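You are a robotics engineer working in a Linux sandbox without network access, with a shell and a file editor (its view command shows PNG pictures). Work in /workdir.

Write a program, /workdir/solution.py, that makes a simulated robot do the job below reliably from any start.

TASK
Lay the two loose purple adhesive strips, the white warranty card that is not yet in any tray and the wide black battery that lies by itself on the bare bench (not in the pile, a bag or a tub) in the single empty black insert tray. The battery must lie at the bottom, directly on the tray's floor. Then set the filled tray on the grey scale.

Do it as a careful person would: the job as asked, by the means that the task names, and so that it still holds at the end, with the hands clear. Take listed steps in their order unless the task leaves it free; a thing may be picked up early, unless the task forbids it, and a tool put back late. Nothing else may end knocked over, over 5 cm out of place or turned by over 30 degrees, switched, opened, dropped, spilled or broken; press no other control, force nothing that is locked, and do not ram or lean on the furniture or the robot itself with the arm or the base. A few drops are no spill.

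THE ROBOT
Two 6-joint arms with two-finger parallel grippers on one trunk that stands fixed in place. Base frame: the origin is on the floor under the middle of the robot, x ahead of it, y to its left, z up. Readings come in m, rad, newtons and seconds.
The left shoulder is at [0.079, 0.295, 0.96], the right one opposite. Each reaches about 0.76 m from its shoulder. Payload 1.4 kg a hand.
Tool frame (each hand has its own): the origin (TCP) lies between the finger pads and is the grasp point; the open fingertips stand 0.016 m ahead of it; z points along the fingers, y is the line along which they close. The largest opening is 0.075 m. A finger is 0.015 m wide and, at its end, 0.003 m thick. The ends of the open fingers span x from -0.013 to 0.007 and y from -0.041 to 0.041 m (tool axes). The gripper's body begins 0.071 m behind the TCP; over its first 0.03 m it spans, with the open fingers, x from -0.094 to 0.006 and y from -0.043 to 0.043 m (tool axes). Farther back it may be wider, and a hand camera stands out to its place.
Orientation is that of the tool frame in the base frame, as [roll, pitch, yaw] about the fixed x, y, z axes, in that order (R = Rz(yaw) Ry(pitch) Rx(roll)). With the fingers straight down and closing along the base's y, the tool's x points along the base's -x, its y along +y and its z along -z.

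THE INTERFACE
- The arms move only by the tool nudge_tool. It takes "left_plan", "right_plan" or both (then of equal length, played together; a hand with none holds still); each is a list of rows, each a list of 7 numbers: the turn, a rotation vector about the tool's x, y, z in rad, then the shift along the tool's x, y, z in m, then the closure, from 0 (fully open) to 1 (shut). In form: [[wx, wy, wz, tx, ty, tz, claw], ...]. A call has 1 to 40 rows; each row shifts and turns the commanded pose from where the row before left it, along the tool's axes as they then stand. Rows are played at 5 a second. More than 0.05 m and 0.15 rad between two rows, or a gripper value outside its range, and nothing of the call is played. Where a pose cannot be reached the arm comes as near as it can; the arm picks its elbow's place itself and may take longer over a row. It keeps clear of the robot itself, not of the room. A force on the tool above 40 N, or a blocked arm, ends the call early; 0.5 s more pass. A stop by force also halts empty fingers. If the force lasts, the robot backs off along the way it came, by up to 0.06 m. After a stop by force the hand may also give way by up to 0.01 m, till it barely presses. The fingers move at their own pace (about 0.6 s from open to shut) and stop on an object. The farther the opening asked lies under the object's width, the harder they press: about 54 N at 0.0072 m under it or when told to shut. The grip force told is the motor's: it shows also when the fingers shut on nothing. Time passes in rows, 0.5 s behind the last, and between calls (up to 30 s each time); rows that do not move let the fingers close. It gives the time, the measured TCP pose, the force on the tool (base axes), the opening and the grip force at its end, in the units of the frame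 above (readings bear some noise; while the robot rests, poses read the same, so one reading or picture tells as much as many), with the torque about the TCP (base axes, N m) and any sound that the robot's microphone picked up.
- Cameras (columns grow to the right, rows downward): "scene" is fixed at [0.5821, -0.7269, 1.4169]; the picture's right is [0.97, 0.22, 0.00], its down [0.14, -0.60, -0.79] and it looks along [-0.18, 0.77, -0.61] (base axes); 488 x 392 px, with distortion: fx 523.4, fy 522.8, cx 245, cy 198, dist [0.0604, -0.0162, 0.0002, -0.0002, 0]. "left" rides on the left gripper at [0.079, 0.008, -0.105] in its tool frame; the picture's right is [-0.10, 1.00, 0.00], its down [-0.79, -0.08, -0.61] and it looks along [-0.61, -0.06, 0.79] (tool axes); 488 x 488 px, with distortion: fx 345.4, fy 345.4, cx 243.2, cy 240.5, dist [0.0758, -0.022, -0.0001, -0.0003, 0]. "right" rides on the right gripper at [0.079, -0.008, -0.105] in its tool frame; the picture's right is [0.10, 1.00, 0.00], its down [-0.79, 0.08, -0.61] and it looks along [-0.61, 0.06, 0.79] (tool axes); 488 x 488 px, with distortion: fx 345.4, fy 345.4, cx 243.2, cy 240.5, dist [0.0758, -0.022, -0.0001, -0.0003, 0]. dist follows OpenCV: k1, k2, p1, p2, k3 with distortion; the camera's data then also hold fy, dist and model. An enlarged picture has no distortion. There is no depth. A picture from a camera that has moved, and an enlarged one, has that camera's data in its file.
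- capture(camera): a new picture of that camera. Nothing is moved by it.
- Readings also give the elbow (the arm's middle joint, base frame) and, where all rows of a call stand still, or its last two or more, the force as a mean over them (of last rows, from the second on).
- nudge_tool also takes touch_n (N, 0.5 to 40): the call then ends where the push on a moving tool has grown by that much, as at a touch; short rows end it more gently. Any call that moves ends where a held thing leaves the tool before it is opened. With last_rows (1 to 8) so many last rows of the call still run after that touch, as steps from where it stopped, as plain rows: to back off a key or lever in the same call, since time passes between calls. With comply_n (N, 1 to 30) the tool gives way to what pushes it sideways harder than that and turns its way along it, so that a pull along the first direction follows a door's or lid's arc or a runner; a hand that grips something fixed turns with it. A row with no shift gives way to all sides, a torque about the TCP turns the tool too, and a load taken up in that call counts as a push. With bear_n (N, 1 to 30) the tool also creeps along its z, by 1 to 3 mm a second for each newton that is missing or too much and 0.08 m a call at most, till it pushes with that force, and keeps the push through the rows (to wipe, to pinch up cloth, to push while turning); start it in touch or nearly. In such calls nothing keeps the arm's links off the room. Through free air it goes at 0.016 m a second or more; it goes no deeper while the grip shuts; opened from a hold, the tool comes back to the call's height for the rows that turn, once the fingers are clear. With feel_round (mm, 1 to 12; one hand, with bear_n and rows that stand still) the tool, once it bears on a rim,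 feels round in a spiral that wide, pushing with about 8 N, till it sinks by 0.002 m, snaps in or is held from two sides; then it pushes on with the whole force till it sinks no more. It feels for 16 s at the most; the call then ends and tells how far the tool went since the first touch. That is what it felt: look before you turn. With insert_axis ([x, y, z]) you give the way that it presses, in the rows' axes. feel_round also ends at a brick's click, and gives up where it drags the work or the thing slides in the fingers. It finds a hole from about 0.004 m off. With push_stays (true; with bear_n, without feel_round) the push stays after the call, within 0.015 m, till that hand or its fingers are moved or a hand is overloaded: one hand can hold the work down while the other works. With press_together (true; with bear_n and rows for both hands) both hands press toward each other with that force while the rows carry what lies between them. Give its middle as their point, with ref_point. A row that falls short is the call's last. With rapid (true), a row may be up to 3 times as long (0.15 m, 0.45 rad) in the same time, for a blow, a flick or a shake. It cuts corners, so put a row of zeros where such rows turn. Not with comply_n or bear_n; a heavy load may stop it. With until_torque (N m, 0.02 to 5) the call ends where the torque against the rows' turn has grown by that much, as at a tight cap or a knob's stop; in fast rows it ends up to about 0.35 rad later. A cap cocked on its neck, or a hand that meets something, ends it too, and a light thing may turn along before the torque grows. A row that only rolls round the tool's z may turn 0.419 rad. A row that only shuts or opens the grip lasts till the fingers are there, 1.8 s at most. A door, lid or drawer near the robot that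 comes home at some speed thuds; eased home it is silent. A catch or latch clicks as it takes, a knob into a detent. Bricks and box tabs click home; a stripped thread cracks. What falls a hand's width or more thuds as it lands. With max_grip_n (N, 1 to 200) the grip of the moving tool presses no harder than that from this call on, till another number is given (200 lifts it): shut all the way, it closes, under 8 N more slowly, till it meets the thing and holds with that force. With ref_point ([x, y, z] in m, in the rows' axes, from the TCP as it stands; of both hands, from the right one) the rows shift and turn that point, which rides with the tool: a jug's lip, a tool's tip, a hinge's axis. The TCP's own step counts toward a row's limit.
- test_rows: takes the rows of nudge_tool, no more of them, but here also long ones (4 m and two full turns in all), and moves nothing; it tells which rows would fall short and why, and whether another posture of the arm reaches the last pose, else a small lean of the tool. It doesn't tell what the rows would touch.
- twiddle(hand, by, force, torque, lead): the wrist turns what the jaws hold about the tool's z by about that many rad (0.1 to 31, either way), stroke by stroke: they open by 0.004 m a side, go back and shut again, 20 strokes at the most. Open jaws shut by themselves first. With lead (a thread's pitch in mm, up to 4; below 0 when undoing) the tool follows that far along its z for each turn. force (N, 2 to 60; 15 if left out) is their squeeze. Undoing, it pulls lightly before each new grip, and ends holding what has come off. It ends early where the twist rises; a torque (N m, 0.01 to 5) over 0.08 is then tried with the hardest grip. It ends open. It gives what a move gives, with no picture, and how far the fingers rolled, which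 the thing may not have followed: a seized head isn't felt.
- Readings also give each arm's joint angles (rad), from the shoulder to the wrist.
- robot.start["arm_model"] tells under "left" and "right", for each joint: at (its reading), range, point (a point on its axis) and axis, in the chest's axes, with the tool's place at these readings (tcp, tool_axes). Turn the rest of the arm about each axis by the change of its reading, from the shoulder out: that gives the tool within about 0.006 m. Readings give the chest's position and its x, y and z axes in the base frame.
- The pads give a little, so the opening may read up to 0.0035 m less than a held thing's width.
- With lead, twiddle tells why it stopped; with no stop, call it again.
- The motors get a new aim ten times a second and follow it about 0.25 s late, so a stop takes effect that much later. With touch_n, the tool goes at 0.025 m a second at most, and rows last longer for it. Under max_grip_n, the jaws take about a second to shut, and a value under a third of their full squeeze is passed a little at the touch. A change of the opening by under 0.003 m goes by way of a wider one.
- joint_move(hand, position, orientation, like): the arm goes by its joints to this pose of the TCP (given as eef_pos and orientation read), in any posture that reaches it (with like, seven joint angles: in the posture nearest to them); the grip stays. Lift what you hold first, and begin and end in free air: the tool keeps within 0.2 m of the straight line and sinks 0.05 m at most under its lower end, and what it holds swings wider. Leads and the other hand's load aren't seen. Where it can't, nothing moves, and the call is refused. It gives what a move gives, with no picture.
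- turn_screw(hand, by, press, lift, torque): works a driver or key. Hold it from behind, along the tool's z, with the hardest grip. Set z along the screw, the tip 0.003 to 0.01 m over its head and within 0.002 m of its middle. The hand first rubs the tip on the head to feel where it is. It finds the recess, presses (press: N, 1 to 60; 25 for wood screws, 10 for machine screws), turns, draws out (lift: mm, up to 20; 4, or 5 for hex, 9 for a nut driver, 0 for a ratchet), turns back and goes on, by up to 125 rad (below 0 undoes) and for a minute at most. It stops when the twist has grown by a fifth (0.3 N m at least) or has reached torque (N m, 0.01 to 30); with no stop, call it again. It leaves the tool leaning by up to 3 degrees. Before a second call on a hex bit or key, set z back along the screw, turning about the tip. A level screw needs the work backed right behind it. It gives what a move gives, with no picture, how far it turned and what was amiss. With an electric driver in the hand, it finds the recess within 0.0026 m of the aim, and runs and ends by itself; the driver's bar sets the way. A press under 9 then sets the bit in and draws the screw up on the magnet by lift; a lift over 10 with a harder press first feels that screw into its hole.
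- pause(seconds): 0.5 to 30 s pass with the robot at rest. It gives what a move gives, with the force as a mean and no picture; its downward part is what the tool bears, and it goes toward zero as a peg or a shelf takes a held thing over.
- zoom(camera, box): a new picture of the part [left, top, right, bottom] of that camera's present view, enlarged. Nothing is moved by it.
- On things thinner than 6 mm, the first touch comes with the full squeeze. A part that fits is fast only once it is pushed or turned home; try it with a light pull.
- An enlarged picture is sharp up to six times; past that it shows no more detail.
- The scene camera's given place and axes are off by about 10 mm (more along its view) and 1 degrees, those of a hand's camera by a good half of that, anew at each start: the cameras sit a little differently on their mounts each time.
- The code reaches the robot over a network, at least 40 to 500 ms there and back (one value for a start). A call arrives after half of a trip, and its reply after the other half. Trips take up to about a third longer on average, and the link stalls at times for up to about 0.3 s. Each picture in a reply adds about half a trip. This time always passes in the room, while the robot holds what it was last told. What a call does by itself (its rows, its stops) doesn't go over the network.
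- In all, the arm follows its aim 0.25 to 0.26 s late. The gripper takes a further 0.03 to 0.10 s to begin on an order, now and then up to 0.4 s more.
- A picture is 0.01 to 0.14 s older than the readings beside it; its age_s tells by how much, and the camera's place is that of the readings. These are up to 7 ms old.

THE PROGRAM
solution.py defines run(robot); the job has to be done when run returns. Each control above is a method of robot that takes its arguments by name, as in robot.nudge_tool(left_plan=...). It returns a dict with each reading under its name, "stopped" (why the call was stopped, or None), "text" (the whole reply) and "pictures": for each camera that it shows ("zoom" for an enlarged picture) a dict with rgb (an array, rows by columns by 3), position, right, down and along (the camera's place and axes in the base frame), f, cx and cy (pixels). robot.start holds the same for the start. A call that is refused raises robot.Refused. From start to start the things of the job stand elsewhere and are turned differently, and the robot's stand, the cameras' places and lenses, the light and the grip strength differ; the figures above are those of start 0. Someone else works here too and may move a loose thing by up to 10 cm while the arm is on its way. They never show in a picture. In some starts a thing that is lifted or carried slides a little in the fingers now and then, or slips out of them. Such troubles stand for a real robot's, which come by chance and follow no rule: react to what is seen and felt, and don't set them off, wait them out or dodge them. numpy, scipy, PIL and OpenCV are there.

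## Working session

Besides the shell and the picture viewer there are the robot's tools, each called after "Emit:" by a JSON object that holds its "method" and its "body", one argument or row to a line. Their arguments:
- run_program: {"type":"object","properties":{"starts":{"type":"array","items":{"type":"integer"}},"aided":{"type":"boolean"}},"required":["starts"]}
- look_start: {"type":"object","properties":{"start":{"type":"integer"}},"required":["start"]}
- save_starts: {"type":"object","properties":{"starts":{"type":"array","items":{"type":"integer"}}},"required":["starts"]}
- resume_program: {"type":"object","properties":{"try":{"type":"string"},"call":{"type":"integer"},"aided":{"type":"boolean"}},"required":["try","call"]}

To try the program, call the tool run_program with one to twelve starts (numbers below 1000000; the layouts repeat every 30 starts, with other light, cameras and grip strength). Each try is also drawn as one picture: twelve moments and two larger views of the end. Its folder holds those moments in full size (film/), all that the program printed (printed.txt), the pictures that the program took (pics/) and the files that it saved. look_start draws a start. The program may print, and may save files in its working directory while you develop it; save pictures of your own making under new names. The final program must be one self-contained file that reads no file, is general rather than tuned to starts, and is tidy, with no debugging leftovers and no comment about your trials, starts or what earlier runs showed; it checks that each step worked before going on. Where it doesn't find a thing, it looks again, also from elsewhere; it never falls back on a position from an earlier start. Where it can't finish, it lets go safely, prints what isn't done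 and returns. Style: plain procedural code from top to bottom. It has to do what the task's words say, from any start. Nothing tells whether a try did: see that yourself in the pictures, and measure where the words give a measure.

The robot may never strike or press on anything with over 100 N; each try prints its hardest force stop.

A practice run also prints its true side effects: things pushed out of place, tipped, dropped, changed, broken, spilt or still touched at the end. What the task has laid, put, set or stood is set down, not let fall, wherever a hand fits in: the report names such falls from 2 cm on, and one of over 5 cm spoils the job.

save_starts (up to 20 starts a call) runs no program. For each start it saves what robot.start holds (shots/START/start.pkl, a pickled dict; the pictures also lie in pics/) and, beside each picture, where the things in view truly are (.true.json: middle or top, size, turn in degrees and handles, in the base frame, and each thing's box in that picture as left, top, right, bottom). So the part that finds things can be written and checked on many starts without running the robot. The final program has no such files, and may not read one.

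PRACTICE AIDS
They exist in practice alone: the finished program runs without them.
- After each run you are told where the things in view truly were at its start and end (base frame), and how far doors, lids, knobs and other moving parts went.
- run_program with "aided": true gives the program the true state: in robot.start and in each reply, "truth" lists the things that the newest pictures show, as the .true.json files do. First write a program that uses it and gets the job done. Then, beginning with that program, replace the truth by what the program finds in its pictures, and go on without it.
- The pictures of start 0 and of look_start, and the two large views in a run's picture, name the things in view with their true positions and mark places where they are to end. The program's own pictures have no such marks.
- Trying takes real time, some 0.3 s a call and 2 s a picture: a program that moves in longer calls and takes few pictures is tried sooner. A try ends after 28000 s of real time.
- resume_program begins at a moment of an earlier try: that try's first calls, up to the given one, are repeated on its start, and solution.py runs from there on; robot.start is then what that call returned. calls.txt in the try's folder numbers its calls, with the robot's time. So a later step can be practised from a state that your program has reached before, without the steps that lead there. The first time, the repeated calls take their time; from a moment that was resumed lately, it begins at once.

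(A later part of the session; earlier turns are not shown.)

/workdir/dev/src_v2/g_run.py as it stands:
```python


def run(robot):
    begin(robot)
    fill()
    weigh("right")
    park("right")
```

```bash
cd /workdir && cat src/c_arm.py src/d_look.py
```

```text
# ---------------------------------------------------------------- arms

def foot(hand):
    return np.array([0.06, 0.3 if hand == "left" else -0.3, 0.96])


def bearing(hand, point):
    offset = point - foot(hand)
    return np.arctan2(offset[1], offset[0])


def joints_for(hand, tip, axes):
    """The six joint angles for a pose, and how far they stay from their limits."""
    upper, fore, wrist = 0.264, 0.2522, 0.074
    reach = tip - axes @ (TIP + [0.0438, 0, 0.1664]) - foot(hand)
    yaw = np.arctan2(reach[1], reach[0])
    rest = turn(-yaw * UP) @ axes @ turn([0, -np.pi / 2, 0])
    pitch = np.arctan2(-rest[2, 0], rest[0, 0])
    side = np.arcsin(np.clip(rest[1, 0], -1, 1))
    roll = np.arctan2(-rest[1, 2], rest[1, 1])
    out = np.hypot(reach[0], reach[1]) - 0.02 - wrist * np.cos(pitch)
    down = -reach[2] - wrist * np.sin(pitch)
    elbow = np.arccos(np.clip((out ** 2 + down ** 2 - upper ** 2 - fore ** 2) / (2 * upper * fore), -1, 1))
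    shoulder = np.arctan2(down, out) - np.arctan2(fore * np.sin(elbow), upper + fore * np.cos(elbow))
    bend = pitch - shoulder - elbow
    margin = min(elbow - 0.3, 2.7 - elbow, 1.536 - abs(bend - 0.24), 1.4 - abs(side), 2.05 - abs(roll))
    return np.array([yaw, shoulder, elbow, bend, side, roll]), margin


def reachable(hand, spot, heading, tilt, top=0.04):
    """Whether the hand can work at spot and above it, with some room for corrections."""
    axes = attitude(heading, tilt)
    ahead = 0.008 * along(bearing(hand, spot))
    return all(joints_for(hand, *as_read(hand, spot + ahead + rise * UP, axes))[1] > 0.08 for rise in (-0.02, top))


def reading(hand, name):
    return np.array(state["reply"][f"{hand}_{name}"])


def read_pose(hand):
    axes = Rotation.from_euler("xyz", reading(hand, "orientation")).as_matrix()
    return reading(hand, "eef_pos") + axes @ TIP, axes


def error(hand, tip):
    """How much higher the hand truly is than it reads, and how it leans, as its camera has
    last measured. The lean is kept in axes that turn with the arm."""
    *lean, height = turn(bearing(hand, tip) * UP) @ state[hand]["error"]
    return height * UP, turn([*lean, 0])


def pose(hand):
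    tip, axes = read_pose(hand)
    shift, lean = error(hand, tip)
    return tip + shift, lean @ axes


def as_read(hand, tip, axes):
    shift, lean = error(hand, tip)
    return tip - shift, lean.T @ axes


def send(hand, rows, **options):
    state["reply"] = state["robot"].nudge_tool(**{hand + "_plan": np.array(rows).tolist()}, **options)
    return state["reply"]["stopped"]


def claw(opening):
    return float(np.clip(1 - opening / WIDE, 0, 1))


def follow(hand, path, **options):
    """Moves by the steps of a path of poses. The steps add to the last command, so that
    a path from the measured pose also makes up for what the soft joints trail behind."""
    frames = [(tip - axes @ TIP, axes) for tip, axes in (as_read(hand, *step) for step in path)]
    rows = [[*turn_between(a, b), *(a.T @ (q - p)), claw(state[hand]["opening"])]
            for (p, a), (q, b) in zip(frames, frames[1:] + frames[-1:])]
    rows.append(rows[-1])
    for first in range(0, len(rows), 40):
        stopped = send(hand, rows[first:first + 40], **options)
        if stopped:
            return stopped
    return None


def heading_of(hand, tip, axes):
    """The heading of a pose, counted from the arm's direction as the wrist turns."""
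    ahead = bearing(hand, tip)
    return ahead + wrapped(np.arctan2(-axes[0, 1], axes[1, 1]) - ahead)


def straight(hand, start, end, step):
    """Poses along a straight way, closer together where the joints have to turn fast."""
    (p, a), (q, b) = start, end
    swing = heading_of(hand, q, b) - heading_of(hand, p, a)
    rest = turn_between(turn(swing * UP) @ a, b)

    def between(s):
        return p + s * (q - p), turn(s * swing * UP) @ a @ turn(s * rest)

    fine = np.linspace(0, 1, 31)
    joints = [joints_for(hand, *as_read(hand, *between(s)))[0][:4] for s in fine]
    even = max(np.linalg.norm(q - p) / step, (abs(swing) + np.linalg.norm(rest)) / min(0.12, 5 * step), 0.1)
    rows = np.r_[0, np.cumsum(np.maximum(np.abs(np.diff(joints, axis=0)).max(1) / (4.5 * step), even / 30))]
    return [between(s) for s in np.interp(np.linspace(0, rows[-1], int(rows[-1]) + 2), rows, fine)]


def go(hand, tip, axes, within=0.003, step=0.02):
    """Goes straight to a pose and corrects what is left. It stops short of pressing hard, and of
    a straight elbow, which does not fold again. Tells whether it got there."""
    aim = tip
    while joints_for(hand, *as_read(hand, aim, axes))[0][2] < 0.3:
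        aim = aim - 0.002 * along(bearing(hand, aim))
    for _ in range(5):
        stopped = follow(hand, straight(hand, pose(hand), (aim, axes), step))
        now, held = pose(hand)
        twist = 0.05 * np.linalg.norm(turn_between(held, axes))
        blocked = stopped and "held thing" not in stopped or pressure(hand) > 12
        if np.linalg.norm(now - aim) + twist < within or blocked or reading(hand, "joint angles")[3] < 0.25:
            break
    return np.linalg.norm(now - tip) + twist < within + 0.004


def rise(hand, height, step=0.01):
    """Goes straight up to a height over the bench, if the fingertips are under it."""
    tip, axes = pose(hand)
    if tip[2] < BENCH + height - 0.004:
        go(hand, at_height(tip, height), axes, 0.008, step)


def grip(hand, opening, step=WIDE):
    """Brings the fingers to an opening, by steps of the given size."""
    state[hand]["opening"] = opening
    for _ in range(3):
        now = float(reading(hand, "opening"))
        widths = np.linspace(now, opening, int(abs(opening - now) / step) + 2)[1:]
        if not send(hand, [[0] * 6 + [claw(width)] for width in (*widths, opening)]):
            break


def yielding(hand, force):
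    """The shift and turn that the command needs for the soft joints to press down with force."""
    tip, axes = read_pose(hand)
    angles = joints_for(hand, tip, axes)[0]
    steps = [(tip + 1e-5 * d[:3], turn(1e-5 * d[3:]) @ axes) for d in np.eye(6)]
    jacobian = np.linalg.pinv(np.array([joints_for(hand, *p)[0] - angles for p in steps]).T / 1e-5, 1e-3)
    change = jacobian @ (-force * jacobian[2] / [130, 130, 130, 60, 20, 20])
    return change[:3], change[3:]


def bear(hand, force, roll=np.zeros(3)):
    """Adds to the force with which the fingertips press down, and may roll them as well."""
    shift, twist = yielding(hand, force)
    tip, axes = pose(hand)
    follow(hand, [(tip + s * shift, turn(s * (twist + roll)) @ axes) for s in np.linspace(0, 1, 4)])


def pressure(hand):
    return float(reading(hand, "contact_force")[2])


def press_evenly(hand, force, heading):
    """Presses the open fingertips on the bench and rolls till both bear alike."""
    step, last = np.radians(1.0), 0
    for _ in range(12):
        now = pressure(hand)
        uneven = along(heading) @ reading(hand, "moment") / now / 0.039 if now > 0.6 * force else 0
        if now > force - 1.5 and abs(uneven) < 0.4:
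            break
        if uneven * last < 0:
            step *= 0.6
        last = uneven or last
        bear(hand, np.clip(force - now, -3, 6), along(heading) * step * np.clip(uneven, -1, 1))


def touch_down(hand, force):
    """Lowers what the hand holds till it rests."""
    for _ in range(12):
        if pressure(hand) > force:
            return
        bear(hand, 3)


def ease_off(hand):
    if pressure(hand) > 2:
        bear(hand, -pressure(hand))


# ---------------------------------------------------------------- looking

def hand_view(hand, with_load=True):
    """A new picture from the hand's camera, with the gripper's own outline marked."""
    view = view_of(state["robot"].capture(camera=hand)["pictures"][hand])
    if state[hand]["mount"] is None:
        return view
    tip, axes = pose(hand)
    view["eye"], view["axes"] = tip + axes @ state[hand]["mount"][0], axes @ state[hand]["mount"][1]
    half = float(reading(hand, "opening")) / 2
    finger = np.array([[0.001, 0, 0], [0.001, 0.003, 0], [-0.008, 0, 0], [-0.008, 0.003, 0],
                       [-0.045, -0.004, -0.075], [0.003, 0, -0.07], [0.003, 0.026, -0.06], [-0.04, 0.03, -0.075]])
    for side in (-1, 1):
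        hide(view, tip + (finger + [0, half, 0]) * [1, side, 1] @ axes.T)
    body = [[x, y, z] for x in (-0.1, 0.003) for y in (-0.07, 0.07) for z in (-0.077, -0.11)]
    hide(view, tip + np.array(body) @ axes.T)
    if with_load and state[hand]["holding"]:
        hide(view, tip + state[hand]["bulk"] @ axes.T)
    return view


def fingertip(excess, pixel):
    """The point of the dark wedge near pixel, in an image of how green each pixel has been."""
    left, top = int(pixel[0]) - 50, int(pixel[1]) - 45
    patch = cv2.resize(excess[top:top + 110, left:left + 100], None, fx=4, fy=4)
    finger, bench = np.percentile(patch[-40:], 15), np.median(patch[:80])
    dark = cv2.morphologyEx((patch < finger + 0.42 * (bench - finger)).astype(np.uint8),
                            cv2.MORPH_OPEN, np.ones((5, 5)))
    count, labels = cv2.connectedComponents(dark)
    if bench - finger < 14 or count < 2:
        return None
    rows, columns = np.nonzero(labels == np.bincount(labels[-1], minlength=count)[1:].argmax() + 1)
    point = rows.min()
    if not 20 < point < 380 or np.ptp(columns[rows < point + 16]) > 60 or np.ptp(columns[rows < point + 60]) > 120:
        return None
    return np.array([left + columns[rows < point + 12].mean() / 4 - 0.4, top + point / 4 - 0.5])


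def learn_mount(hand, views):
    """Works out where the camera sits on the hand from where it sees the open fingertips."""
    tip, axes = read_pose(hand)
    view = views[-1]
    excess = np.max([cv2.GaussianBlur(v["rgb"][..., 1] - v["rgb"][..., ::2].max(-1), (0, 0), 0.9) for v in views], 0)
    nominal = np.array([[0, -0.039, 0], [0, 0.039, 0]])
    pixels = [fingertip(excess, pixel) for pixel in project(view, tip + nominal @ axes.T)]
    if pixels[0] is None or pixels[1] is None:
        return
    rays = np.array([ray(view, pixel) for pixel in pixels]) @ axes
    eye = axes.T @ (view["eye"] - tip)
    middle = rays.mean(0)
    x = least_squares(lambda x: (eye + rays * x[4:, None] - x[:3] - nominal @ turn(x[3] * middle).T).ravel(),
                      [0, 0, 0, 0, 0.14, 0.14]).x
    if np.linalg.norm(x[:3]) < 0.025 and abs(x[3]) < 0.06:
        back = turn(-x[3] * middle)
        state[hand]["mount"] = back @ (eye - x[:3]), back @ axes.T @ view["axes"]


def same(a, b):
    return a["kind"] == b["kind"] and np.linalg.norm(a["at"] - b["at"]) < 0.025


def forget(thing):
    state["seen"] = [other for other in state["seen"] if not same(thing, other)]


def remember(thing):
    forget(thing)
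    state["seen"].insert(0, thing)


def credible(thing, change):
    """An outline must match the better, the more the hand has to lean for it. A thing that is
    only partly in view counts only where it has been seen before."""
    if thing["match"] < np.clip(0.45 + 3 * np.linalg.norm(change[:2]), 0.55, 0.88):
        return False
    known = any(same(thing, other) for other in state["seen"])
    return known or thing["match"] > 0.7 and thing["match"] * thing["shown"] > 0.55


def look(hand, expected=(), hidden=None):
    """Finds the things that lie on the bench in the hand camera's view, and measures the
    hand's error by them. Returns the corrected view and the things."""
    whole = hand_view(hand)
    view = dict(whole, free=whole["free"].copy())
    if hidden is not None:
        hide(view, hidden)
    tip = pose(hand)[0]
    radius = 0.08 + tip[2] - BENCH
    found = [face_front(view, tip, thing) if kind == "scale" else thing for kind in SHAPE
             for thing in candidates(view, kind, tip, radius + SHAPE[kind][0] / 2, LEAST[kind])]
    pool = [*expected, *sorted(found, key=lambda thing: -thing["score"])]
    while pool:
        things = []
        for thing in pool:
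            if all(outside(other, thing["at"]) > 0 and outside(thing, other["at"]) > 0 for other in things):
                things.append(thing)
        change, fitted = fit(view, tip, things)
        doubtful = [k for k, thing in enumerate(fitted) if not credible(thing, change)]
        if not doubtful:
            state[hand]["error"] = state[hand]["error"] + turn(-bearing(hand, tip) * UP) @ change
            state[hand]["errors"].append(state[hand]["error"])
            for thing in fitted:
                remember(thing)
            return leaned(whole, tip, change), fitted
        worst = things[min(doubtful, key=lambda k: fitted[k]["match"] * fitted[k]["shown"])]
        pool = [thing for thing in pool if thing is not worst]
    return whole, []


def overlook(hand, place, swivel=0.0):
    """Holds the hand's camera high over a place on the bench."""
    rise(hand, 0.05, 0.02)
    state[hand]["error"] = np.median(state[hand]["errors"], axis=0)
    ahead = bearing(hand, place)
    distance = np.linalg.norm((place - foot(hand))[:2])
    radius = np.clip(distance - 0.04, 0.27, 0.46)
    tip = at_height(foot(hand) + radius * along(ahead), 0.15)
    wanted = np.clip(np.arctan2(distance - radius + 0.076, 0.27) - 0.42, 0, 0.5)
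    for tilt in np.arange(wanted, 0.7, 0.05):
        if joints_for(hand, *as_read(hand, tip, attitude(ahead + swivel, tilt)))[1] > 0.2:
            break
    go(hand, tip, attitude(ahead + swivel, tilt), 0.025, 0.035)


def scene_sightings(picture, kind):
    return candidates(view_of(picture), kind, np.array([0.45, 0, 0]), 0.45, LEAST[kind])


def places_to_look(hand, kind):
    """Where a thing has been seen, then where the scene camera shows one, then all round."""
    yield from [thing["at"] for thing in state["seen"] if thing["kind"] == kind][:3]
    for picture in (state["robot"].start["pictures"]["scene"], None):
        picture = picture or state["robot"].capture(camera="scene")["pictures"]["scene"]
        yield from [thing["at"] for thing in scene_sightings(picture, kind)]
    inward = -1 if hand == "left" else 1
    for radius, degrees in ((0.35, 35), (0.48, 25), (0.48, 45), (0.6, 30), (0.6, 5), (0.45, 5), (0.35, 60)):
        yield foot(hand) + radius * along(inward * np.radians(degrees))


def park(hand):
    rise(hand, 0.1, 0.03)
    go(hand, at_height([0.28, 0.4 if hand == "left" else -0.4], 0.2), attitude(0, 0.1), 0.03, 0.04)


def get_ready(hand):
    """Opens a hand and turns it over the bench till its camera has seen both fingertips."""
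    grip(hand, WIDE)
    views = []
    for place in places_to_look(hand, "tray"):
        for swivel in (0.4, 0.0):
            overlook(hand, place, swivel)
            views.append(hand_view(hand))
        learn_mount(hand, views)
        if state[hand]["mount"] is not None:
            return
    raise Unfinished(f"the {hand} camera does not show the fingertips")


def work_with(hand):
    """Gets one hand ready for work, with the other out of its way."""
    if state["working"] != hand:
        state["working"] = hand
        park(OTHER[hand])
        if state[hand]["mount"] is None:
            get_ready(hand)
        find_tray(hand)
    return hand


def find(hand, kind):
    """Looks from one place after another till a thing of this kind is seen well. A full hand
    looks from either side, past what it holds."""
    for place in places_to_look(hand, kind):
        for side in (0.11, -0.11) if state[hand]["holding"] else (0, 0):
            overlook(hand, place + side * along(bearing(hand, place) + np.pi / 2))
            view, things = look(hand)
            thing = max((thing for thing in things if thing["kind"] == kind),
                        key=lambda thing: thing["shown"] * thing["score"], default=None)
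            if thing and thing["shown"] > 0.5 and thing.get("faced", True):
                return view, thing
            if thing:
                place = thing["at"]
            elif not side:
                break
    return None, None


def find_tray(hand):
    view, tray = find(hand, "tray")
    if tray is None:
        raise Unfinished("the tray is not to be seen")
    state["tray"] = tray
    return view


def sight_again(hand, thing):
    """The same thing as the hand's camera sees it now, or None if it is no longer there."""
    if thing.get("askew"):
        view = look(hand)[0]
        if thing["kind"] == "tray":
            return by_walls(view, thing["at"], 0.024, 0.016)
        return by_print(view, thing, thing["at"], 0.02)
    remember(thing)
    near = [other for other in look(hand, [thing])[1] if same(thing, other)]
    return min(near, key=lambda other: np.linalg.norm(other["at"] - thing["at"]), default=None)
```

```bash
cd /workdir && cat src/e_fill.py src/f_weigh.py src/g_run.py
```

```text
# ---------------------------------------------------------------- filling the tray

def grasp_line(thing):
    """The heading, up to a half turn, at which the fingers close across a thing."""
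    return thing["yaw"] + (np.pi / 2 if thing["kind"] == "strip" else 0)


def toward(heading, line):
    """The direction of a line that is nearer to heading."""
    return heading + wrapped(line - heading, np.pi)


def headings_at(hand, thing, tilt):
    first = toward(bearing(hand, thing["at"]), grasp_line(thing))
    return [heading for heading in (first, first + np.pi) if reachable(hand, thing["at"], heading, tilt)]


def tilt_for(hand, thing, tray):
    """A lean of the fingers with which the hand reaches both a thing and the tray: as slight
    as may be, but so that the arm is not stretched straight."""
    tilts = [tilt for tilt in np.radians(np.arange(4, 45, 2))
             if headings_at(hand, thing, tilt) and headings_at(hand, tray, tilt)]
    return tilts[:3][-1] if tilts else None


def take_hold(hand, kind, corners):
    """Notes what the hand holds, and the room that this takes up in front of its camera."""
    tip, axes = pose(hand)
    state[hand].update(holding=kind, bulk=(corners - tip) @ axes)


def grips(hand, narrowest, widest):
    return narrowest < reading(hand, "opening") < widest and reading(hand, "grasp_force") > 15


def let_go(hand, opening, height=0.045):
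    grip(hand, opening, 0.003)
    state[hand]["holding"] = None
    rise(hand, height)


def stand_by(hand, thing, heading, axes, force):
    """Stands the open fingertips on the bench at the middle of a thing's edges. As they shift
    under the load, and a sheet held off its middle springs out, that is checked by eye."""
    for _ in range(3):
        if not go(hand, at_height(thing["at"] - BITE * along(heading), 0.003), axes, 0.003, 0.008):
            return False
        press_evenly(hand, force, heading)
        if thing["kind"] == "battery":
            break
        unloaded = state[hand]["error"]
        seen = sight_again(hand, thing) or thing
        off = (seen["at"] - pose(hand)[0]) @ along(heading) - BITE
        state[hand]["error"] = unloaded
        if abs(off) < (0.0022 if thing["kind"] == "strip" else 0.005):
            break
        ease_off(hand)
        rise(hand, 0.009)
        thing = dict(thing, at=thing["at"] + off * along(heading))
    return True


def pick(hand, thing, tilt, force):
    """Stands the fingertips on the bench either side of a thing, closes them on its edges
    and lifts it. A sheet bows up between them. Tells whether it has left the bench."""
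    kind = thing["kind"]
    heading = headings_at(hand, thing, tilt)[0]
    grip(hand, WIDE)
    height = 0.036
    for _ in range(5):
        go(hand, at_height(thing["at"], height), attitude(heading, tilt), height / 6)
        seen = sight_again(hand, thing)
        if seen is None:
            return False
        shift = np.linalg.norm(seen["at"] - thing["at"]) + 0.05 * abs(wrapped(grasp_line(seen) - heading, np.pi))
        thing, heading = seen, toward(heading, grasp_line(seen))
        if height < 0.02 and shift < 0.006:
            break
        if shift < 0.015:
            height = 0.014
    else:
        return False
    axes = attitude(heading, tilt)
    if not stand_by(hand, thing, heading, axes, force):
        return False
    grip(hand, PINCH[kind] - (0.006 if thing.get("askew") else 0), 0.006 if kind == "battery" else 0.003)
    ease_off(hand)
    half_width = float(reading(hand, "opening")) / 2
    take_hold(hand, kind, box({"at": pose(hand)[0], "yaw": heading}, HELD[kind][0], half_width, 0, HELD[kind][1]))
    go(hand, at_height(thing["at"], CARRY), axes, 0.008, 0.01)
    if grips(hand, 0.051, 0.059) if kind == "battery" else not left_behind(hand, thing):
        forget(thing)
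        return True
    go(hand, at_height(thing["at"], 0.008), axes, 0.004, 0.01)
    let_go(hand, WIDE)
    return False


def left_behind(hand, thing):
    """Whether a sheet still lies flat under the lifted fingers."""
    view = hand_view(hand, False)
    fitted = fit(view, pose(hand)[0], [thing])[1][0]
    return fitted["match"] * fitted["shown"] > 0.6 and np.linalg.norm(fitted["at"] - thing["at"]) < 0.015


def line_up(hand, tilt, ahead):
    """Brings a full hand low over the tray, by way of a place from which its near end shows.
    Gives the spot under it and the heading there."""
    for _ in range(5):
        headings = headings_at(hand, state["tray"], tilt)
        if not headings:
            raise Unfinished("the tray is out of reach")
        last, heading = state["tray"], headings[0]
        go(hand, at_height(last["at"] - 0.04 * along(heading), CARRY), attitude(heading, tilt), 0.005)
        state["tray"] = sight_again(hand, last) or last
        if state["tray"] is last:
            find_tray(hand)
        elif np.linalg.norm(state["tray"]["at"] - last["at"]) < 0.015:
            break
    else:
        raise Unfinished("the hand cannot be lined up with the tray")
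    heading = toward(heading, state["tray"]["yaw"])
    spot = state["tray"]["at"] + ahead * along(heading)
    go(hand, at_height(spot, CARRY), attitude(heading, tilt), 0.005)
    seen = sight_again(hand, state["tray"]) or state["tray"]
    across = along(heading + np.pi / 2)
    return spot + across * np.clip((seen["at"] - spot) @ across, -0.008, 0.008), heading


def lay(hand, tilt, ahead):
    """Sets the battery on the tray's floor, or lets a sheet go just over what lies there,
    so that the fingertips drag nothing."""
    kind = state[hand]["holding"]
    spot, heading = line_up(hand, tilt, ahead)
    if kind != "battery" or grips(hand, 0.051, 0.059):
        go(hand, at_height(spot, 0.02), attitude(heading, tilt), 0.002, 0.008)
        go(hand, at_height(spot, 0.005 if kind == "battery" else 0.0115), attitude(heading, tilt), 0.0025, 0.005)
        if kind == "battery":
            touch_down(hand, 4)
    let_go(hand, RELEASE[kind])


def stroke(hand, spot, shift, height, pressed):
    """Draws the shut fingertips along from a spot by the tray: at a height, or pressed on what lies under it."""
    tray = state["tray"]
    tilt = tilt_for(hand, dict(tray, at=spot), dict(tray, at=spot + shift))
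    if tilt is None:
        raise Unfinished("what lies on the tray's rim is out of reach")
    axes = attitude(headings_at(hand, dict(tray, at=spot), tilt)[0], tilt)
    grip(hand, 0)
    go(hand, at_height(spot, CARRY), axes, 0.005)
    spot = spot + (sight_again(hand, tray) or tray)["at"] - tray["at"]
    go(hand, at_height(spot, height), axes, 0.002, 0.006)
    if pressed:
        touch_down(hand, 3)
    go(hand, pose(hand)[0] + shift, axes, 0.003, 0.005)
    ease_off(hand)
    rise(hand, 0.05)
    grip(hand, WIDE)


def front(points, way, depth):
    """The middle of those points that lie foremost along a way."""
    ahead = points @ way / np.linalg.norm(way)
    return points[ahead > ahead.max() - depth].mean(0)


def clear_rim(hand, kind, points):
    """Goes by the points of a thing that lie beyond the tray's rim. If they are most of it,
    drags it out on the open bench; if not, sweeps it in by its raised edge."""
    tray = state["tray"]
    length, width = SHAPE[kind][:2]
    middle = local(tray, points.mean(0))[:2]
    side = np.argmax(np.abs(middle) - np.divide(FLOOR, 2))
    out = along(tray["yaw"] + side * np.pi / 2) * np.sign(middle[side])
    distance = outside(tray, points)
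    within = 1 - len(points) * 1e-6 / (length * width)
    if within < 0.5:
        shift = out * (0.02 + max(within, 0) * length - distance.min())
        stroke(hand, front(points, out, 0.06 if kind == "battery" else 0.02), shift, 0.01, True)
    else:
        stroke(hand, front(points, out, 0.01) + 0.018 * out, -out * (distance.max() + 0.032), 0.0155, False)


def count_inside(hand, thing):
    """Puts right what lies on the tray's rim or far off its middle. Tells how many things like
    this one then show on its floor: the battery and the card by their print, strips by their purple."""
    kind = thing["kind"]
    for _ in range(5):
        view = find_tray(hand)
        tray = state["tray"]
        seen = None if kind == "strip" else by_print(view, thing, tray["at"], 0.15)
        if seen:
            points = top_of(seen)
            home = tray["at"] - seen["at"]
            if (np.abs(local(tray, points)[:, :2]) < (0.072, 0.0425)).all() or kind == "card" and np.linalg.norm(home) < 0.008:
                return 1
            if outside(tray, seen["at"]) < -RIM:
                stroke(hand, front(points, home, 0.03 if kind == "battery" else 0.02), home, 0.012, True)
                continue
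            points = points[outside(tray, points) > -RIM]
        else:
            points = overhang(view, tray)
        if points is None or outside(tray, points).min() > 0.015:
            purple = share(view, "purple", grid(tray["at"] + 0.006 * UP, tray["yaw"], *np.divide(FLOOR, 2), 0.001))
            return int(purple > 0.05) + int(purple > 0.135) if kind == "strip" else 0
        clear_rim(hand, kind, points)
    raise Unfinished(f"the {kind} stays on the tray's rim")


def find_curled(hand, sheet):
    """Looks for a sheet that has lost its flat shape, on the way from its last place to the tray."""
    for part in (0, 0.4, -0.4):
        place = sheet["at"] + part * (state["tray"]["at"] - sheet["at"])
        overlook(hand, place)
        view = look(hand)[0]
        hide(view, box(state["tray"], 0.095, 0.052, 0, 0.013))
        seen = by_print(view, sheet, place, 0.1)
        if seen:
            return seen
    return None


def load(kind, places):
    """Lays things of a kind at places along the tray, till it shows them all, or none of those
    laid is left outside: a sheet with its white side up does not show on the card."""
    hand, last = work_with("left"), None
    inside = laid = 0
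    for attempt in range(4 + 3 * len(places)):
        view, thing = find(hand, kind)
        last = with_print(view, thing) if thing else last
        thing = thing or last and find_curled(hand, last)
        if thing is None and laid >= len(places):
            return
        if thing is None:
            raise Unfinished(f"no loose {kind} is to be seen")
        tilt = tilt_for(hand, thing, state["tray"])
        if tilt is None:
            hand = work_with(OTHER[hand])
            continue
        if pick(hand, thing, tilt, 6 if attempt - laid < 2 else 9):
            lay(hand, tilt, places[inside])
            laid += 1
        inside = count_inside(hand, last)
        if inside >= len(places):
            return
    raise Unfinished(f"neither hand gets the {kind} into the tray")




# ---------------------------------------------------------------- carrying the tray

def tub_points(view, centre):
    """Points at the carried tray's height that the coloured tubs may take up."""
    points = grid(at_height(centre, 0.045), 0, 0.24, 0.24, 0.004)
    vivid = sample(view["vivid"] * view["free"], project(view, points)) > 0.5
    solid = cv2.morphologyEx(vivid.astype(np.uint8), cv2.MORPH_OPEN, np.ones((2, 2))) > 0
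    return points[solid & (outside(state["tray"], points) > 0)]


def wall(centre, heading, side):
    """The middle of an end wall of the tray, which then lies across the heading."""
    return centre + side * WALL * along(heading + np.pi / 2)


def headings_round(hand, place):
    return bearing(hand, place) + np.radians(np.arange(-100, 101, 8))


def berths(scale, tubs, headings):
    """Places and headings for the tray on the scale, each with its cost: near the middle,
    and clear of the tare button and the tubs."""
    shifts = [np.zeros(3)] + [size * along(k * np.pi / 6) for size in (0.01, 0.02, 0.03) for k in range(12)]
    for heading in headings:
        for shift in shifts:
            tray = {"kind": "tray", "at": scale["at"] + shift, "yaw": heading + np.pi / 2}
            room = min(outside(tray, placed(scale, BUTTON)), outside(tray, tubs).min(initial=1)) - 0.01
            if room > 0.004:
                yield (np.linalg.norm(shift) + 2.5 * max(0.018 - room, 0)) * 100, tray["at"], heading


def plan_carry(hand, ends, shunned):
    """Chooses the wall to hold, the fingers' heading and lean there, and one of the ends.
    A grasp that has failed comes last."""
    tray = state["tray"]
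    first = toward(bearing(hand, tray["at"]), tray["yaw"] + np.pi / 2)
    for spare in (0.08, 0):
        grasps = [(side, heading, tilt) for side in (1, -1) for heading in (first, first + np.pi)
                  for tilt in np.radians(np.arange(10, 41, 5))
                  if reachable(hand, wall(tray["at"], heading, side), heading, tilt - spare)]
        options = [(cost + 2 * tilt + 0.4 * abs(wrapped(last - heading)) + 3 * shunned.count(side),
                    side, heading, tilt, goal, last) for cost, goal, last in ends for side, heading, tilt in grasps]
        for _, side, heading, tilt, goal, last in sorted(options, key=lambda option: option[0]):
            if reachable(hand, wall(goal, last, side) + 0.018 * UP, last, tilt - spare):
                return side, heading, tilt, goal, last
    raise Unfinished("the hand cannot reach both the tray and the scale")


def take_tray(hand, side, heading, tilt):
    """Straddles an end wall of the tray, pinches it and lifts. Gives the heading there, or
    None if the hand does not hold the tray."""
    grip(hand, STRADDLE)
    tray, height = state["tray"], 0.05
    raised = SHAPE["scale"][2] if tray.get("askew") else 0
    for _ in range(5):
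        go(hand, at_height(wall(tray["at"], heading, side), height + 2 * raised), attitude(heading, tilt), height / 8)
        seen = sight_again(hand, tray)
        if seen is None:
            return None
        shift = np.linalg.norm(seen["at"] - tray["at"])
        tray, heading = seen, toward(heading, seen["yaw"] + np.pi / 2)
        if height < 0.03 and shift < 0.006:
            break
        if shift < 0.015:
            height = 0.026
    else:
        return None
    spot = wall(tray["at"], heading, side)
    if not go(hand, at_height(spot, 0.005 + raised), attitude(heading, tilt), 0.002, 0.006):
        return None
    touch_down(hand, 3)
    grip(hand, 0, 0.006)
    take_hold(hand, "tray", box(tray, 0.097, 0.053, 0, 0.014))
    forget(tray)
    state["tray"] = tray
    go(hand, at_height(spot, LIFT), attitude(heading, tilt), 0.003, 0.006)
    return heading if grips(hand, 0.002, 0.014) else None


def move_tray(hand, side, tilt, centre, heading):
    """Carries the tray level to a place and heading, in short stages. Tells whether it is still held."""
    tip, axes = pose(hand)
    first = heading_of(hand, tip, axes)
    start = wall(tip, first, -side)
    swing = heading_of(hand, centre, attitude(heading, tilt)) - first
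    count = int(max(np.linalg.norm((centre - start)[:2]) / 0.06, abs(swing) / 0.4)) + 1
    for s in np.linspace(0, 1, count + 1)[1:]:
        state["tray"] = {"kind": "tray", "at": at_height(start + s * (centre - start), 0),
                         "yaw": first + s * swing + np.pi / 2}
        arrived = go(hand, at_height(wall(state["tray"]["at"], first + s * swing, side), LIFT),
                     attitude(first + s * swing, tilt), 0.004, 0.012)
        if not grips(hand, 0.002, 0.014):
            return False
        if not arrived:
            raise Unfinished("the way to the scale is blocked")
    return True


def turning_place(hand, start, goal, tubs):
    """A place on the way where the tray can turn without touching a tub."""
    place = (start + goal) / 2
    for _ in range(12):
        if np.linalg.norm((tubs - place)[:, :2], axis=1).min(initial=1) > 0.125:
            break
        place = place - 0.01 * along(bearing(hand, place))
    return place


def set_down(hand, height):
    """Lowers the tray till it rests and opens the fingers."""
    tip, axes = pose(hand)
    go(hand, at_height(tip, height + 0.006), axes, 0.002, 0.005)
    touch_down(hand, 3)
    let_go(hand, STRADDLE, height + 0.05)


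def try_berth(hand, scale, side, tilt, goal, heading):
    """Looks at the scale from where the hand will set the tray down, as the tray will hide it
    then. Gives the berth and the scale as they show from there."""
    for height in (0.1, 0.06):
        go(hand, at_height(wall(goal, heading, side), height), attitude(heading, tilt), 0.01, 0.03)
        seen = sight_again(hand, scale)
        if seen is None:
            return (None, None) if height == 0.1 else (goal, scale)
        goal, scale = goal + seen["at"] - scale["at"], seen
    return goal, scale


def carry(hand, plan, tubs, error_at_goal):
    """Takes the tray, turns it on the way and brings it over its goal. Tells whether it is still held there."""
    side, heading, tilt, goal, last = plan
    heading = take_tray(hand, side, heading, tilt)
    if heading is None:
        return False
    via = turning_place(hand, state["tray"]["at"], goal, tubs)
    if not (move_tray(hand, side, tilt, via, heading) and move_tray(hand, side, tilt, via, last)):
        return False
    state[hand]["error"] = error_at_goal
    return move_tray(hand, side, tilt, via, last) and move_tray(hand, side, tilt, goal, last)


def survey(hand, scale):
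    """Looks at the tray where the hand has left it. Gives the tray, and whether it stands well on the scale."""
    grip(hand, WIDE)
    overlook(hand, state["tray"]["at"])
    view, things = look(hand, [scale], box(state["tray"], 0.1, 0.057, 0.018, 0.031))
    scale = next((thing for thing in things if same(thing, scale)), None)
    tray = by_walls(view, state["tray"]["at"], 0.08, 0.025)
    return tray, bool(tray and scale and outside(scale, tray["at"]) < -0.03)


def fetch_back(hand, home, tubs):
    """Takes a tray that leans on the scale's edge back to a place on the open bench."""
    plan = plan_carry(hand, [(0, home, heading) for heading in headings_round(hand, home)], [])
    if carry(hand, plan, tubs, np.median(state[hand]["errors"], axis=0)):
        set_down(hand, 0)
    let_go(hand, STRADDLE)
    grip(hand, WIDE)


def weigh():
    hand = work_with("right")
    home, shunned = state["tray"]["at"], []
    for _ in range(5):
        tubs = tub_points(find_tray(hand), state["tray"]["at"])
        view, scale = find(hand, "scale")
        if scale is None:
            raise Unfinished("the scale is not to be seen")
        tubs = np.vstack([tubs, tub_points(view, scale["at"])])
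        ends = list(berths(scale, tubs, headings_round(hand, scale["at"])))
        side, heading, tilt, goal, last = plan_carry(hand, ends, shunned)
        goal, scale = try_berth(hand, scale, side, tilt, goal, last)
        if goal is None:
            continue
        error_at_berth = state[hand]["error"]
        find_tray(hand)
        if carry(hand, (side, heading, tilt, goal, last), tubs, error_at_berth):
            set_down(hand, SHAPE["scale"][2])
        elif not state[hand]["holding"]:
            shunned.append(side)
        let_go(hand, STRADDLE)
        for _ in range(3):
            tray, done = survey(hand, scale)
            if done:
                return
            if tray is None or outside(scale, top_of(tray)).min() > 0.01:
                break
            state["tray"] = tray
            fetch_back(hand, home, tubs)
    raise Unfinished("the tray does not stay in the hand")


# ---------------------------------------------------------------- the job

def begin(robot):
    state.clear()
    state.update(robot=robot, reply=robot.start, seen=[], working=None)
    for hand in OTHER:
        state[hand] = {"mount": None, "error": np.zeros(3), "errors": [np.zeros(3)], "opening": WIDE, "holding": None}


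def withdraw(hand):
    """Sets down what a hand still holds and takes it out of the way."""
    kind = state[hand]["holding"]
    if kind:
        touch_down(hand, 3)
        let_go(hand, RELEASE.get(kind, STRADDLE), 0.07)
    park(hand)


def run(robot):
    begin(robot)
    to_do = ["battery in the tray", "card in the tray", "strips in the tray", "tray on the scale"]
    try:
        for kind, places in (("battery", [0]), ("card", [0]), ("strip", [-0.017, 0.017])):
            load(kind, places)
            to_do.pop(0)
        weigh()
        print("The filled tray stands on the scale.")
    except (Unfinished, robot.Refused) as trouble:
        print(f"Stopped: {trouble}. Not done: {', '.join(to_do)}.")
    withdraw(state["working"])
```

```bash
cd /workdir && cat src/z_dev.py; cat tools/log.sh tools/sum.py tools/mix.py tools/relook.py; python tools/sum.py runs/034_*
```

```text
# ================= development wrapper
import builtins, pickle, time, traceback
np.set_printoptions(precision=1, suppress=True, linewidth=200)
LOG=[]; DEV={'n':0,'truth':{}, 'depth':0}
NAME={'insert tray':'tray','check scale':'scale','wide battery':'battery','warranty card':'card','adhesive strip':'strip'}
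def log(*a):
    with open('out.txt','a') as f: builtins.print(f"[{DEV['n']}]"+' '*DEV['depth'],*a,file=f)
def fmt(x):
    if isinstance(x,dict) and 'kind' in x: return f"<{x['kind']} {x['at'][0]:.3f},{x['at'][1]:.3f} y{np.degrees(x['yaw']):.0f} s{x.get('score',0):.2f} m{x.get('match',0):.2f} v{x.get('shown',0):.1f}>"
    if isinstance(x,dict): return 'view' if 'rgb' in x else '{'+' '.join(f'{k}={fmt(v)}' for k,v in x.items())+'}'
    if isinstance(x,(list,tuple)): return '('+' '.join(fmt(y) for y in x)+')'
    if isinstance(x,np.ndarray): return 'R' if x.ndim>1 else '['+','.join(f'{v:.3f}' for v in x)+']'
    if isinstance(x,float): return f'{x:.3f}'
    return str(x)
def truth_now():
    out=[]
    for t in DEV.get('last',[]):
        k=NAME.get(t['name'])
        if k and k!='scale': out.append(f"{k[:4]}{t['centre']}"+(f" y{t['yaw']:.0f} t{t['tilt']}" if 'tilt' in t else f" top{t['top_z']}"))
    return ' '.join(out)
class Spy:
    def __init__(s,r):
        s.r=r; s.Refused=r.Refused; s.start=dict(r.start)
        if 'scene' not in s.start.get('pictures',{}): s.start['pictures']=r.capture(camera='scene')['pictures']
    def __getattr__(s,name):
        def call(**kw):
            out=getattr(s.r,name)(**kw); DEV['n']+=1
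            if out.get('truth'): DEV['last']=out['truth']
            if out.get('stopped'): log('STOPPED',out['stopped'][:110])
            if name=='capture':
                h=kw['camera']; p=dict(out['pictures'][h]); p['rgb']=cv2.imencode('.png',p['rgb'])[1]
                LOG.append(dict(n=DEV['n'],cam=h,pic=p,state={k:v for k,v in state['reply'].items() if k not in('pictures','text','truth','arm_model')},truth=out.get('truth'),hand={k:(list(v) if k=='errors' else v) for k,v in state.get(h,{}).items()},seen=list(state['seen']),tray=state.get('tray')))
            return out
        return call
def hs(h):
    tip,ax=pose(h); return f"tip={fmt(tip-BENCH*UP)} Fz={pressure(h):.1f} w={float(reading(h,'opening')):.4f}"
def trace(name,before=False,after=None):
    if name not in globals(): return
    f=globals()[name]
    def g(*a,**k):
        if before: log('>',name,fmt(a)); DEV['depth']+=1
        try: r=f(*a,**k)
        finally:
            if before: DEV['depth']-=1
        extra=after(a,r) if after else ''
        if extra is not None: log('<',name,'' if before else fmt([x for x in a if not isinstance(x,(dict,list))]),'=',fmt(r),extra)
        return r
    globals()[name]=g
for n in('find',): trace(n,True)
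for n in('pick','lay','load','take_tray','move_tray','set_down','weigh','stroke','fetch_back'): trace(n,True,lambda a,r:'\n        TRUTH '+truth_now())
trace('look',after=lambda a,r:f"lean={np.degrees(state[a[0]]['error'][:2])} sag={state[a[0]]['error'][2]*1000:.1f} h={(pose(a[0])[0][2]-BENCH)*1000:.0f}")
trace('go',after=lambda a,r:None if r else 'MISS '+hs(a[0]))
for n in('press_evenly','touch_down','grips','left_behind'): trace(n,after=lambda a,r:hs(a[0]))
trace('learn_mount',after=lambda a,r:fmt(state[a[0]]['mount']))
for n in('plan_carry','tilt_for','turning_place','count_inside','try_berth','survey','by_walls','find_curled','stand_by'): trace(n)
trace('by_print',after=lambda a,r:fmt(local(state['tray'],r['at'])) if r else '')
trace('overhang',after=lambda a,r:None if r is None else f"{len(r)} {fmt(local(a[1],r.mean(0)))}")
_move_tray=move_tray
def move_tray(hand,*a):
    r=_move_tray(hand,*a); hand_view(hand); return r
_print=builtins.print
def print(*a): log('PRINT',*a); _print(*a)
_run=run
def run(robot):
    t0=time.process_time()
    try: _run(Spy(robot))
    except Exception: log(traceback.format_exc()[-900:]); builtins.print('EXC')
    finally: log('END cpu',round(time.process_time()-t0),truth_now()); pickle.dump(LOG,open('log.pkl','wb'))
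#!/bin/bash
# compact log: log.sh RUN from to
awk -v a=${2:-0} -v b=${3:-9999} '{ if (match($0,/^\[[0-9]+\]/)) n=substr($0,2,RLENGTH-2)+0; if (n>=a && n<=b) print }' /workdir/runs/$1/out.txt | grep -v '^ *[~^]\+ *$' | grep -v '^  File\|^    [a-z]\|^$' | sed -e 's/(view //; s/(left[^)]*) = //; s/(right[^)]*) = //; s/ top0\.[0-9]*//g; s/0\.\([0-9][0-9][0-9]\)/.\1/g; s/, /,/g; s/  */ /g' | cut -c1-${4:-200}
import sys,re,pickle,numpy as np,glob,os
# one line a run: counts, stops, true moves
for run in sys.argv[1:]:
    run=os.path.basename(run); txt=open(f'/workdir/runs/{run}/out.txt').read()
    ev=[]
    for line in txt.split('\n'):
        m=re.match(r'\[(\d+)\] *(.*)',line)
        if not m: 
            if 'Unfinished' in line and 'raise' not in line or 'Error' in line: ev.append('!!'+line[-60:])
            continue
        n,r=m.groups()
        if r.startswith('> pick'): ev.append(re.search(r'<(\w)',r).group(1).upper()+n)
        elif r.startswith('< pick = False'): ev.append('miss')
        elif r.startswith('< by_print') or r.startswith('< by_walls'): ev.append(r[5]+(re.search(r' s([-\d.]+)',r.split('=')[1]).group(1)[1:] if '= <' in r else '-'))
        elif r.startswith('INJECT'): ev.append('INJ')
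        elif r.startswith('> stroke'): ev.append(('DRAG' if 'True' in r else 'SWEEP')+n)
        elif r.startswith('> fetch_back'): ev.append('FETCH'+n)
        elif r.startswith('< find_curled'): ev.append('CURL'+n)
        elif r.startswith('PRINT'): ev.append('OK' if 'stands on' in r else '!!'+r[6:70])
        elif r.startswith('< press_evenly'):
            if ev and ev[-1]=='.': ev[-1]='re'
            else: ev.append('.')
        elif r.startswith('< count_inside'): ev.append('in'+re.search(r'= (\d)',r).group(1))
        elif r.startswith('STOPPED'): ev.append('L' if 'held thing' in r else 'STOP'+n)
        elif 'MISS' in r: ev.append('MISS'+n)
        elif r.startswith('< grips') and '= False' in r: ev.append('LOST'+n)
        elif r.startswith('> take_tray'): ev.append('T'+n)
        elif r.startswith('< find = (None'): ev.append('none'+n)
        elif r.startswith('> push_in') or r.startswith('> tidy'): ev.append('PUSH'+n)
        elif r.startswith('< survey'): ev.append('on'+('T' if 'True)' in r else 'F'))
        elif r.startswith('END'): ev.append('end'+n)
    L=pickle.load(open(f'/workdir/runs/{run}/log.pkl','rb')); last={}; out=[]; tilts=[]
    for l in L:
        hold=l['hand'].get('holding')
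        for t in [t for t in l['truth'] or [] if 'centre' in t]:
            k=t['name']
            if k not in('insert tray','check scale','wide battery','warranty card') or t['centre'][1]>0.5: continue
            c=np.array(t['centre'])
            if k=='insert tray' and hold=='tray': tilts.append(f"{t['tilt']}/{(t['foot_top_z'][0]-.76)*1000:.0f}")
            if hold and (k.endswith(hold) or hold=='tray' and k!='check scale'): last.pop(k,None); continue
            if k in last and np.linalg.norm(c-last[k][1])>0.006 and l['cam']!='scene': out.append(f"{k.split()[-1]} {last[k][0]}->{l['n']} {((c-last[k][1])*1000).round().astype(int).tolist()}".replace(', ',','))
            last[k]=(l['n'],c)
    print(run[4:],' '.join(e for e in ev if e!='.'),'| tilt',' '.join(tilts),'|','; '.join(out))
import sys,pickle,cv2,numpy as np
sys.path.insert(0,'/workdir/tools'); from sheet import sheet
sc=float(sys.argv[1]); ims=[]
for a in sys.argv[2:]:
    run,ns=a.split(':'); L={l['n']:l for l in pickle.load(open(f'/workdir/runs/{run}/log.pkl','rb'))}
    for n in ns.split(','):
        l=L[int(n)]; im=cv2.resize(cv2.imdecode(l['pic']['rgb'],1),None,fx=sc,fy=sc,interpolation=cv2.INTER_AREA); cv2.putText(im,f"{run[3:]} {n}",(4,14),0,0.5,(255,255,0),1); ims.append(im)
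sheet(ims,min(len(ims),int(1500/(488*sc))),'/workdir/view/m.png')
import pickle,sys
exec(open('/workdir/solution.py').read().split('# ================= development')[0])
sys.path.insert(0,'/workdir/tools'); from sheet import sheet
np.set_printoptions(precision=3,suppress=True,linewidth=200)
class Fake:
    def capture(self,camera): return {'pictures':{camera:self.pic}}
def restore(run,n):
    L=pickle.load(open(f'/workdir/runs/{run}/log.pkl','rb')); l=[x for x in L if x['n']==n][0]
    rb=Fake(); rb.pic=dict(l['pic'],rgb=cv2.imdecode(l['pic']['rgb'],1)); h=l['cam']
    state.update(robot=rb,reply=l['state'],seen=list(l['seen'])); state[h]=dict(l['hand']); return h,l
if __name__=='__main__':
    ims=[]
    for n in sys.argv[2:]:
        h,l=restore(*((n.split(":")[0],int(n.split(":")[1])) if ":" in n else (sys.argv[1],int(n)))); v=hand_view(h); tip,_=pose(h)
        im=(v['rgb']*(0.6+0.7*v['free'][...,None])).clip(0,255).astype(np.uint8)
        for kind in SHAPE:
            for c in candidates(v,kind,tip,0.08+tip[2]-BENCH+SHAPE[kind][0]/2,LEAST[kind]-0.2):
                if kind=='scale': c=face_button(v,c)
                ch,(f,)=fit(v,tip,[c]); print(n,kind,c['at'][:2],round(np.degrees(c['yaw'])),round(c['score'],2),'fit',np.degrees(ch[:2]),round(ch[2]*1000,1),round(f['match'],2),round(f['shown'],2),f.get('button',''))
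                if c['score']>LEAST[kind]:
                    for p in project(leaned(v,tip,ch),placed(f,silhouette(f,v['eye'])[0])): cv2.circle(im,tuple(int(x) for x in p.clip(-99,999)),1,(255,0,0),-1)
        ims.append(im)
    sheet(ims,min(3,len(ims)),'/workdir/view/m.png')
start23 B10 L INJ !!Stopped: the tray is not to be seen. Not done: battery in the tr end91 | tilt  | 
start25 B19 INJ LOST48 p.59 DRAG64 !!Stopped: the tray is not to be seen. Not done: battery in the tr end106 | tilt  | 
start26 B10 INJ !!Stopped: the hand cannot be lined up with the tray. Not done: ba end88 | tilt  | 
start28 B10 p- in0 B21 L LOST35 p- in0 B45 INJ !!Stopped: the tray is not to be seen. Not done: battery in the tr end185 | tilt  | battery 10->14 [-70,-48,0]
```

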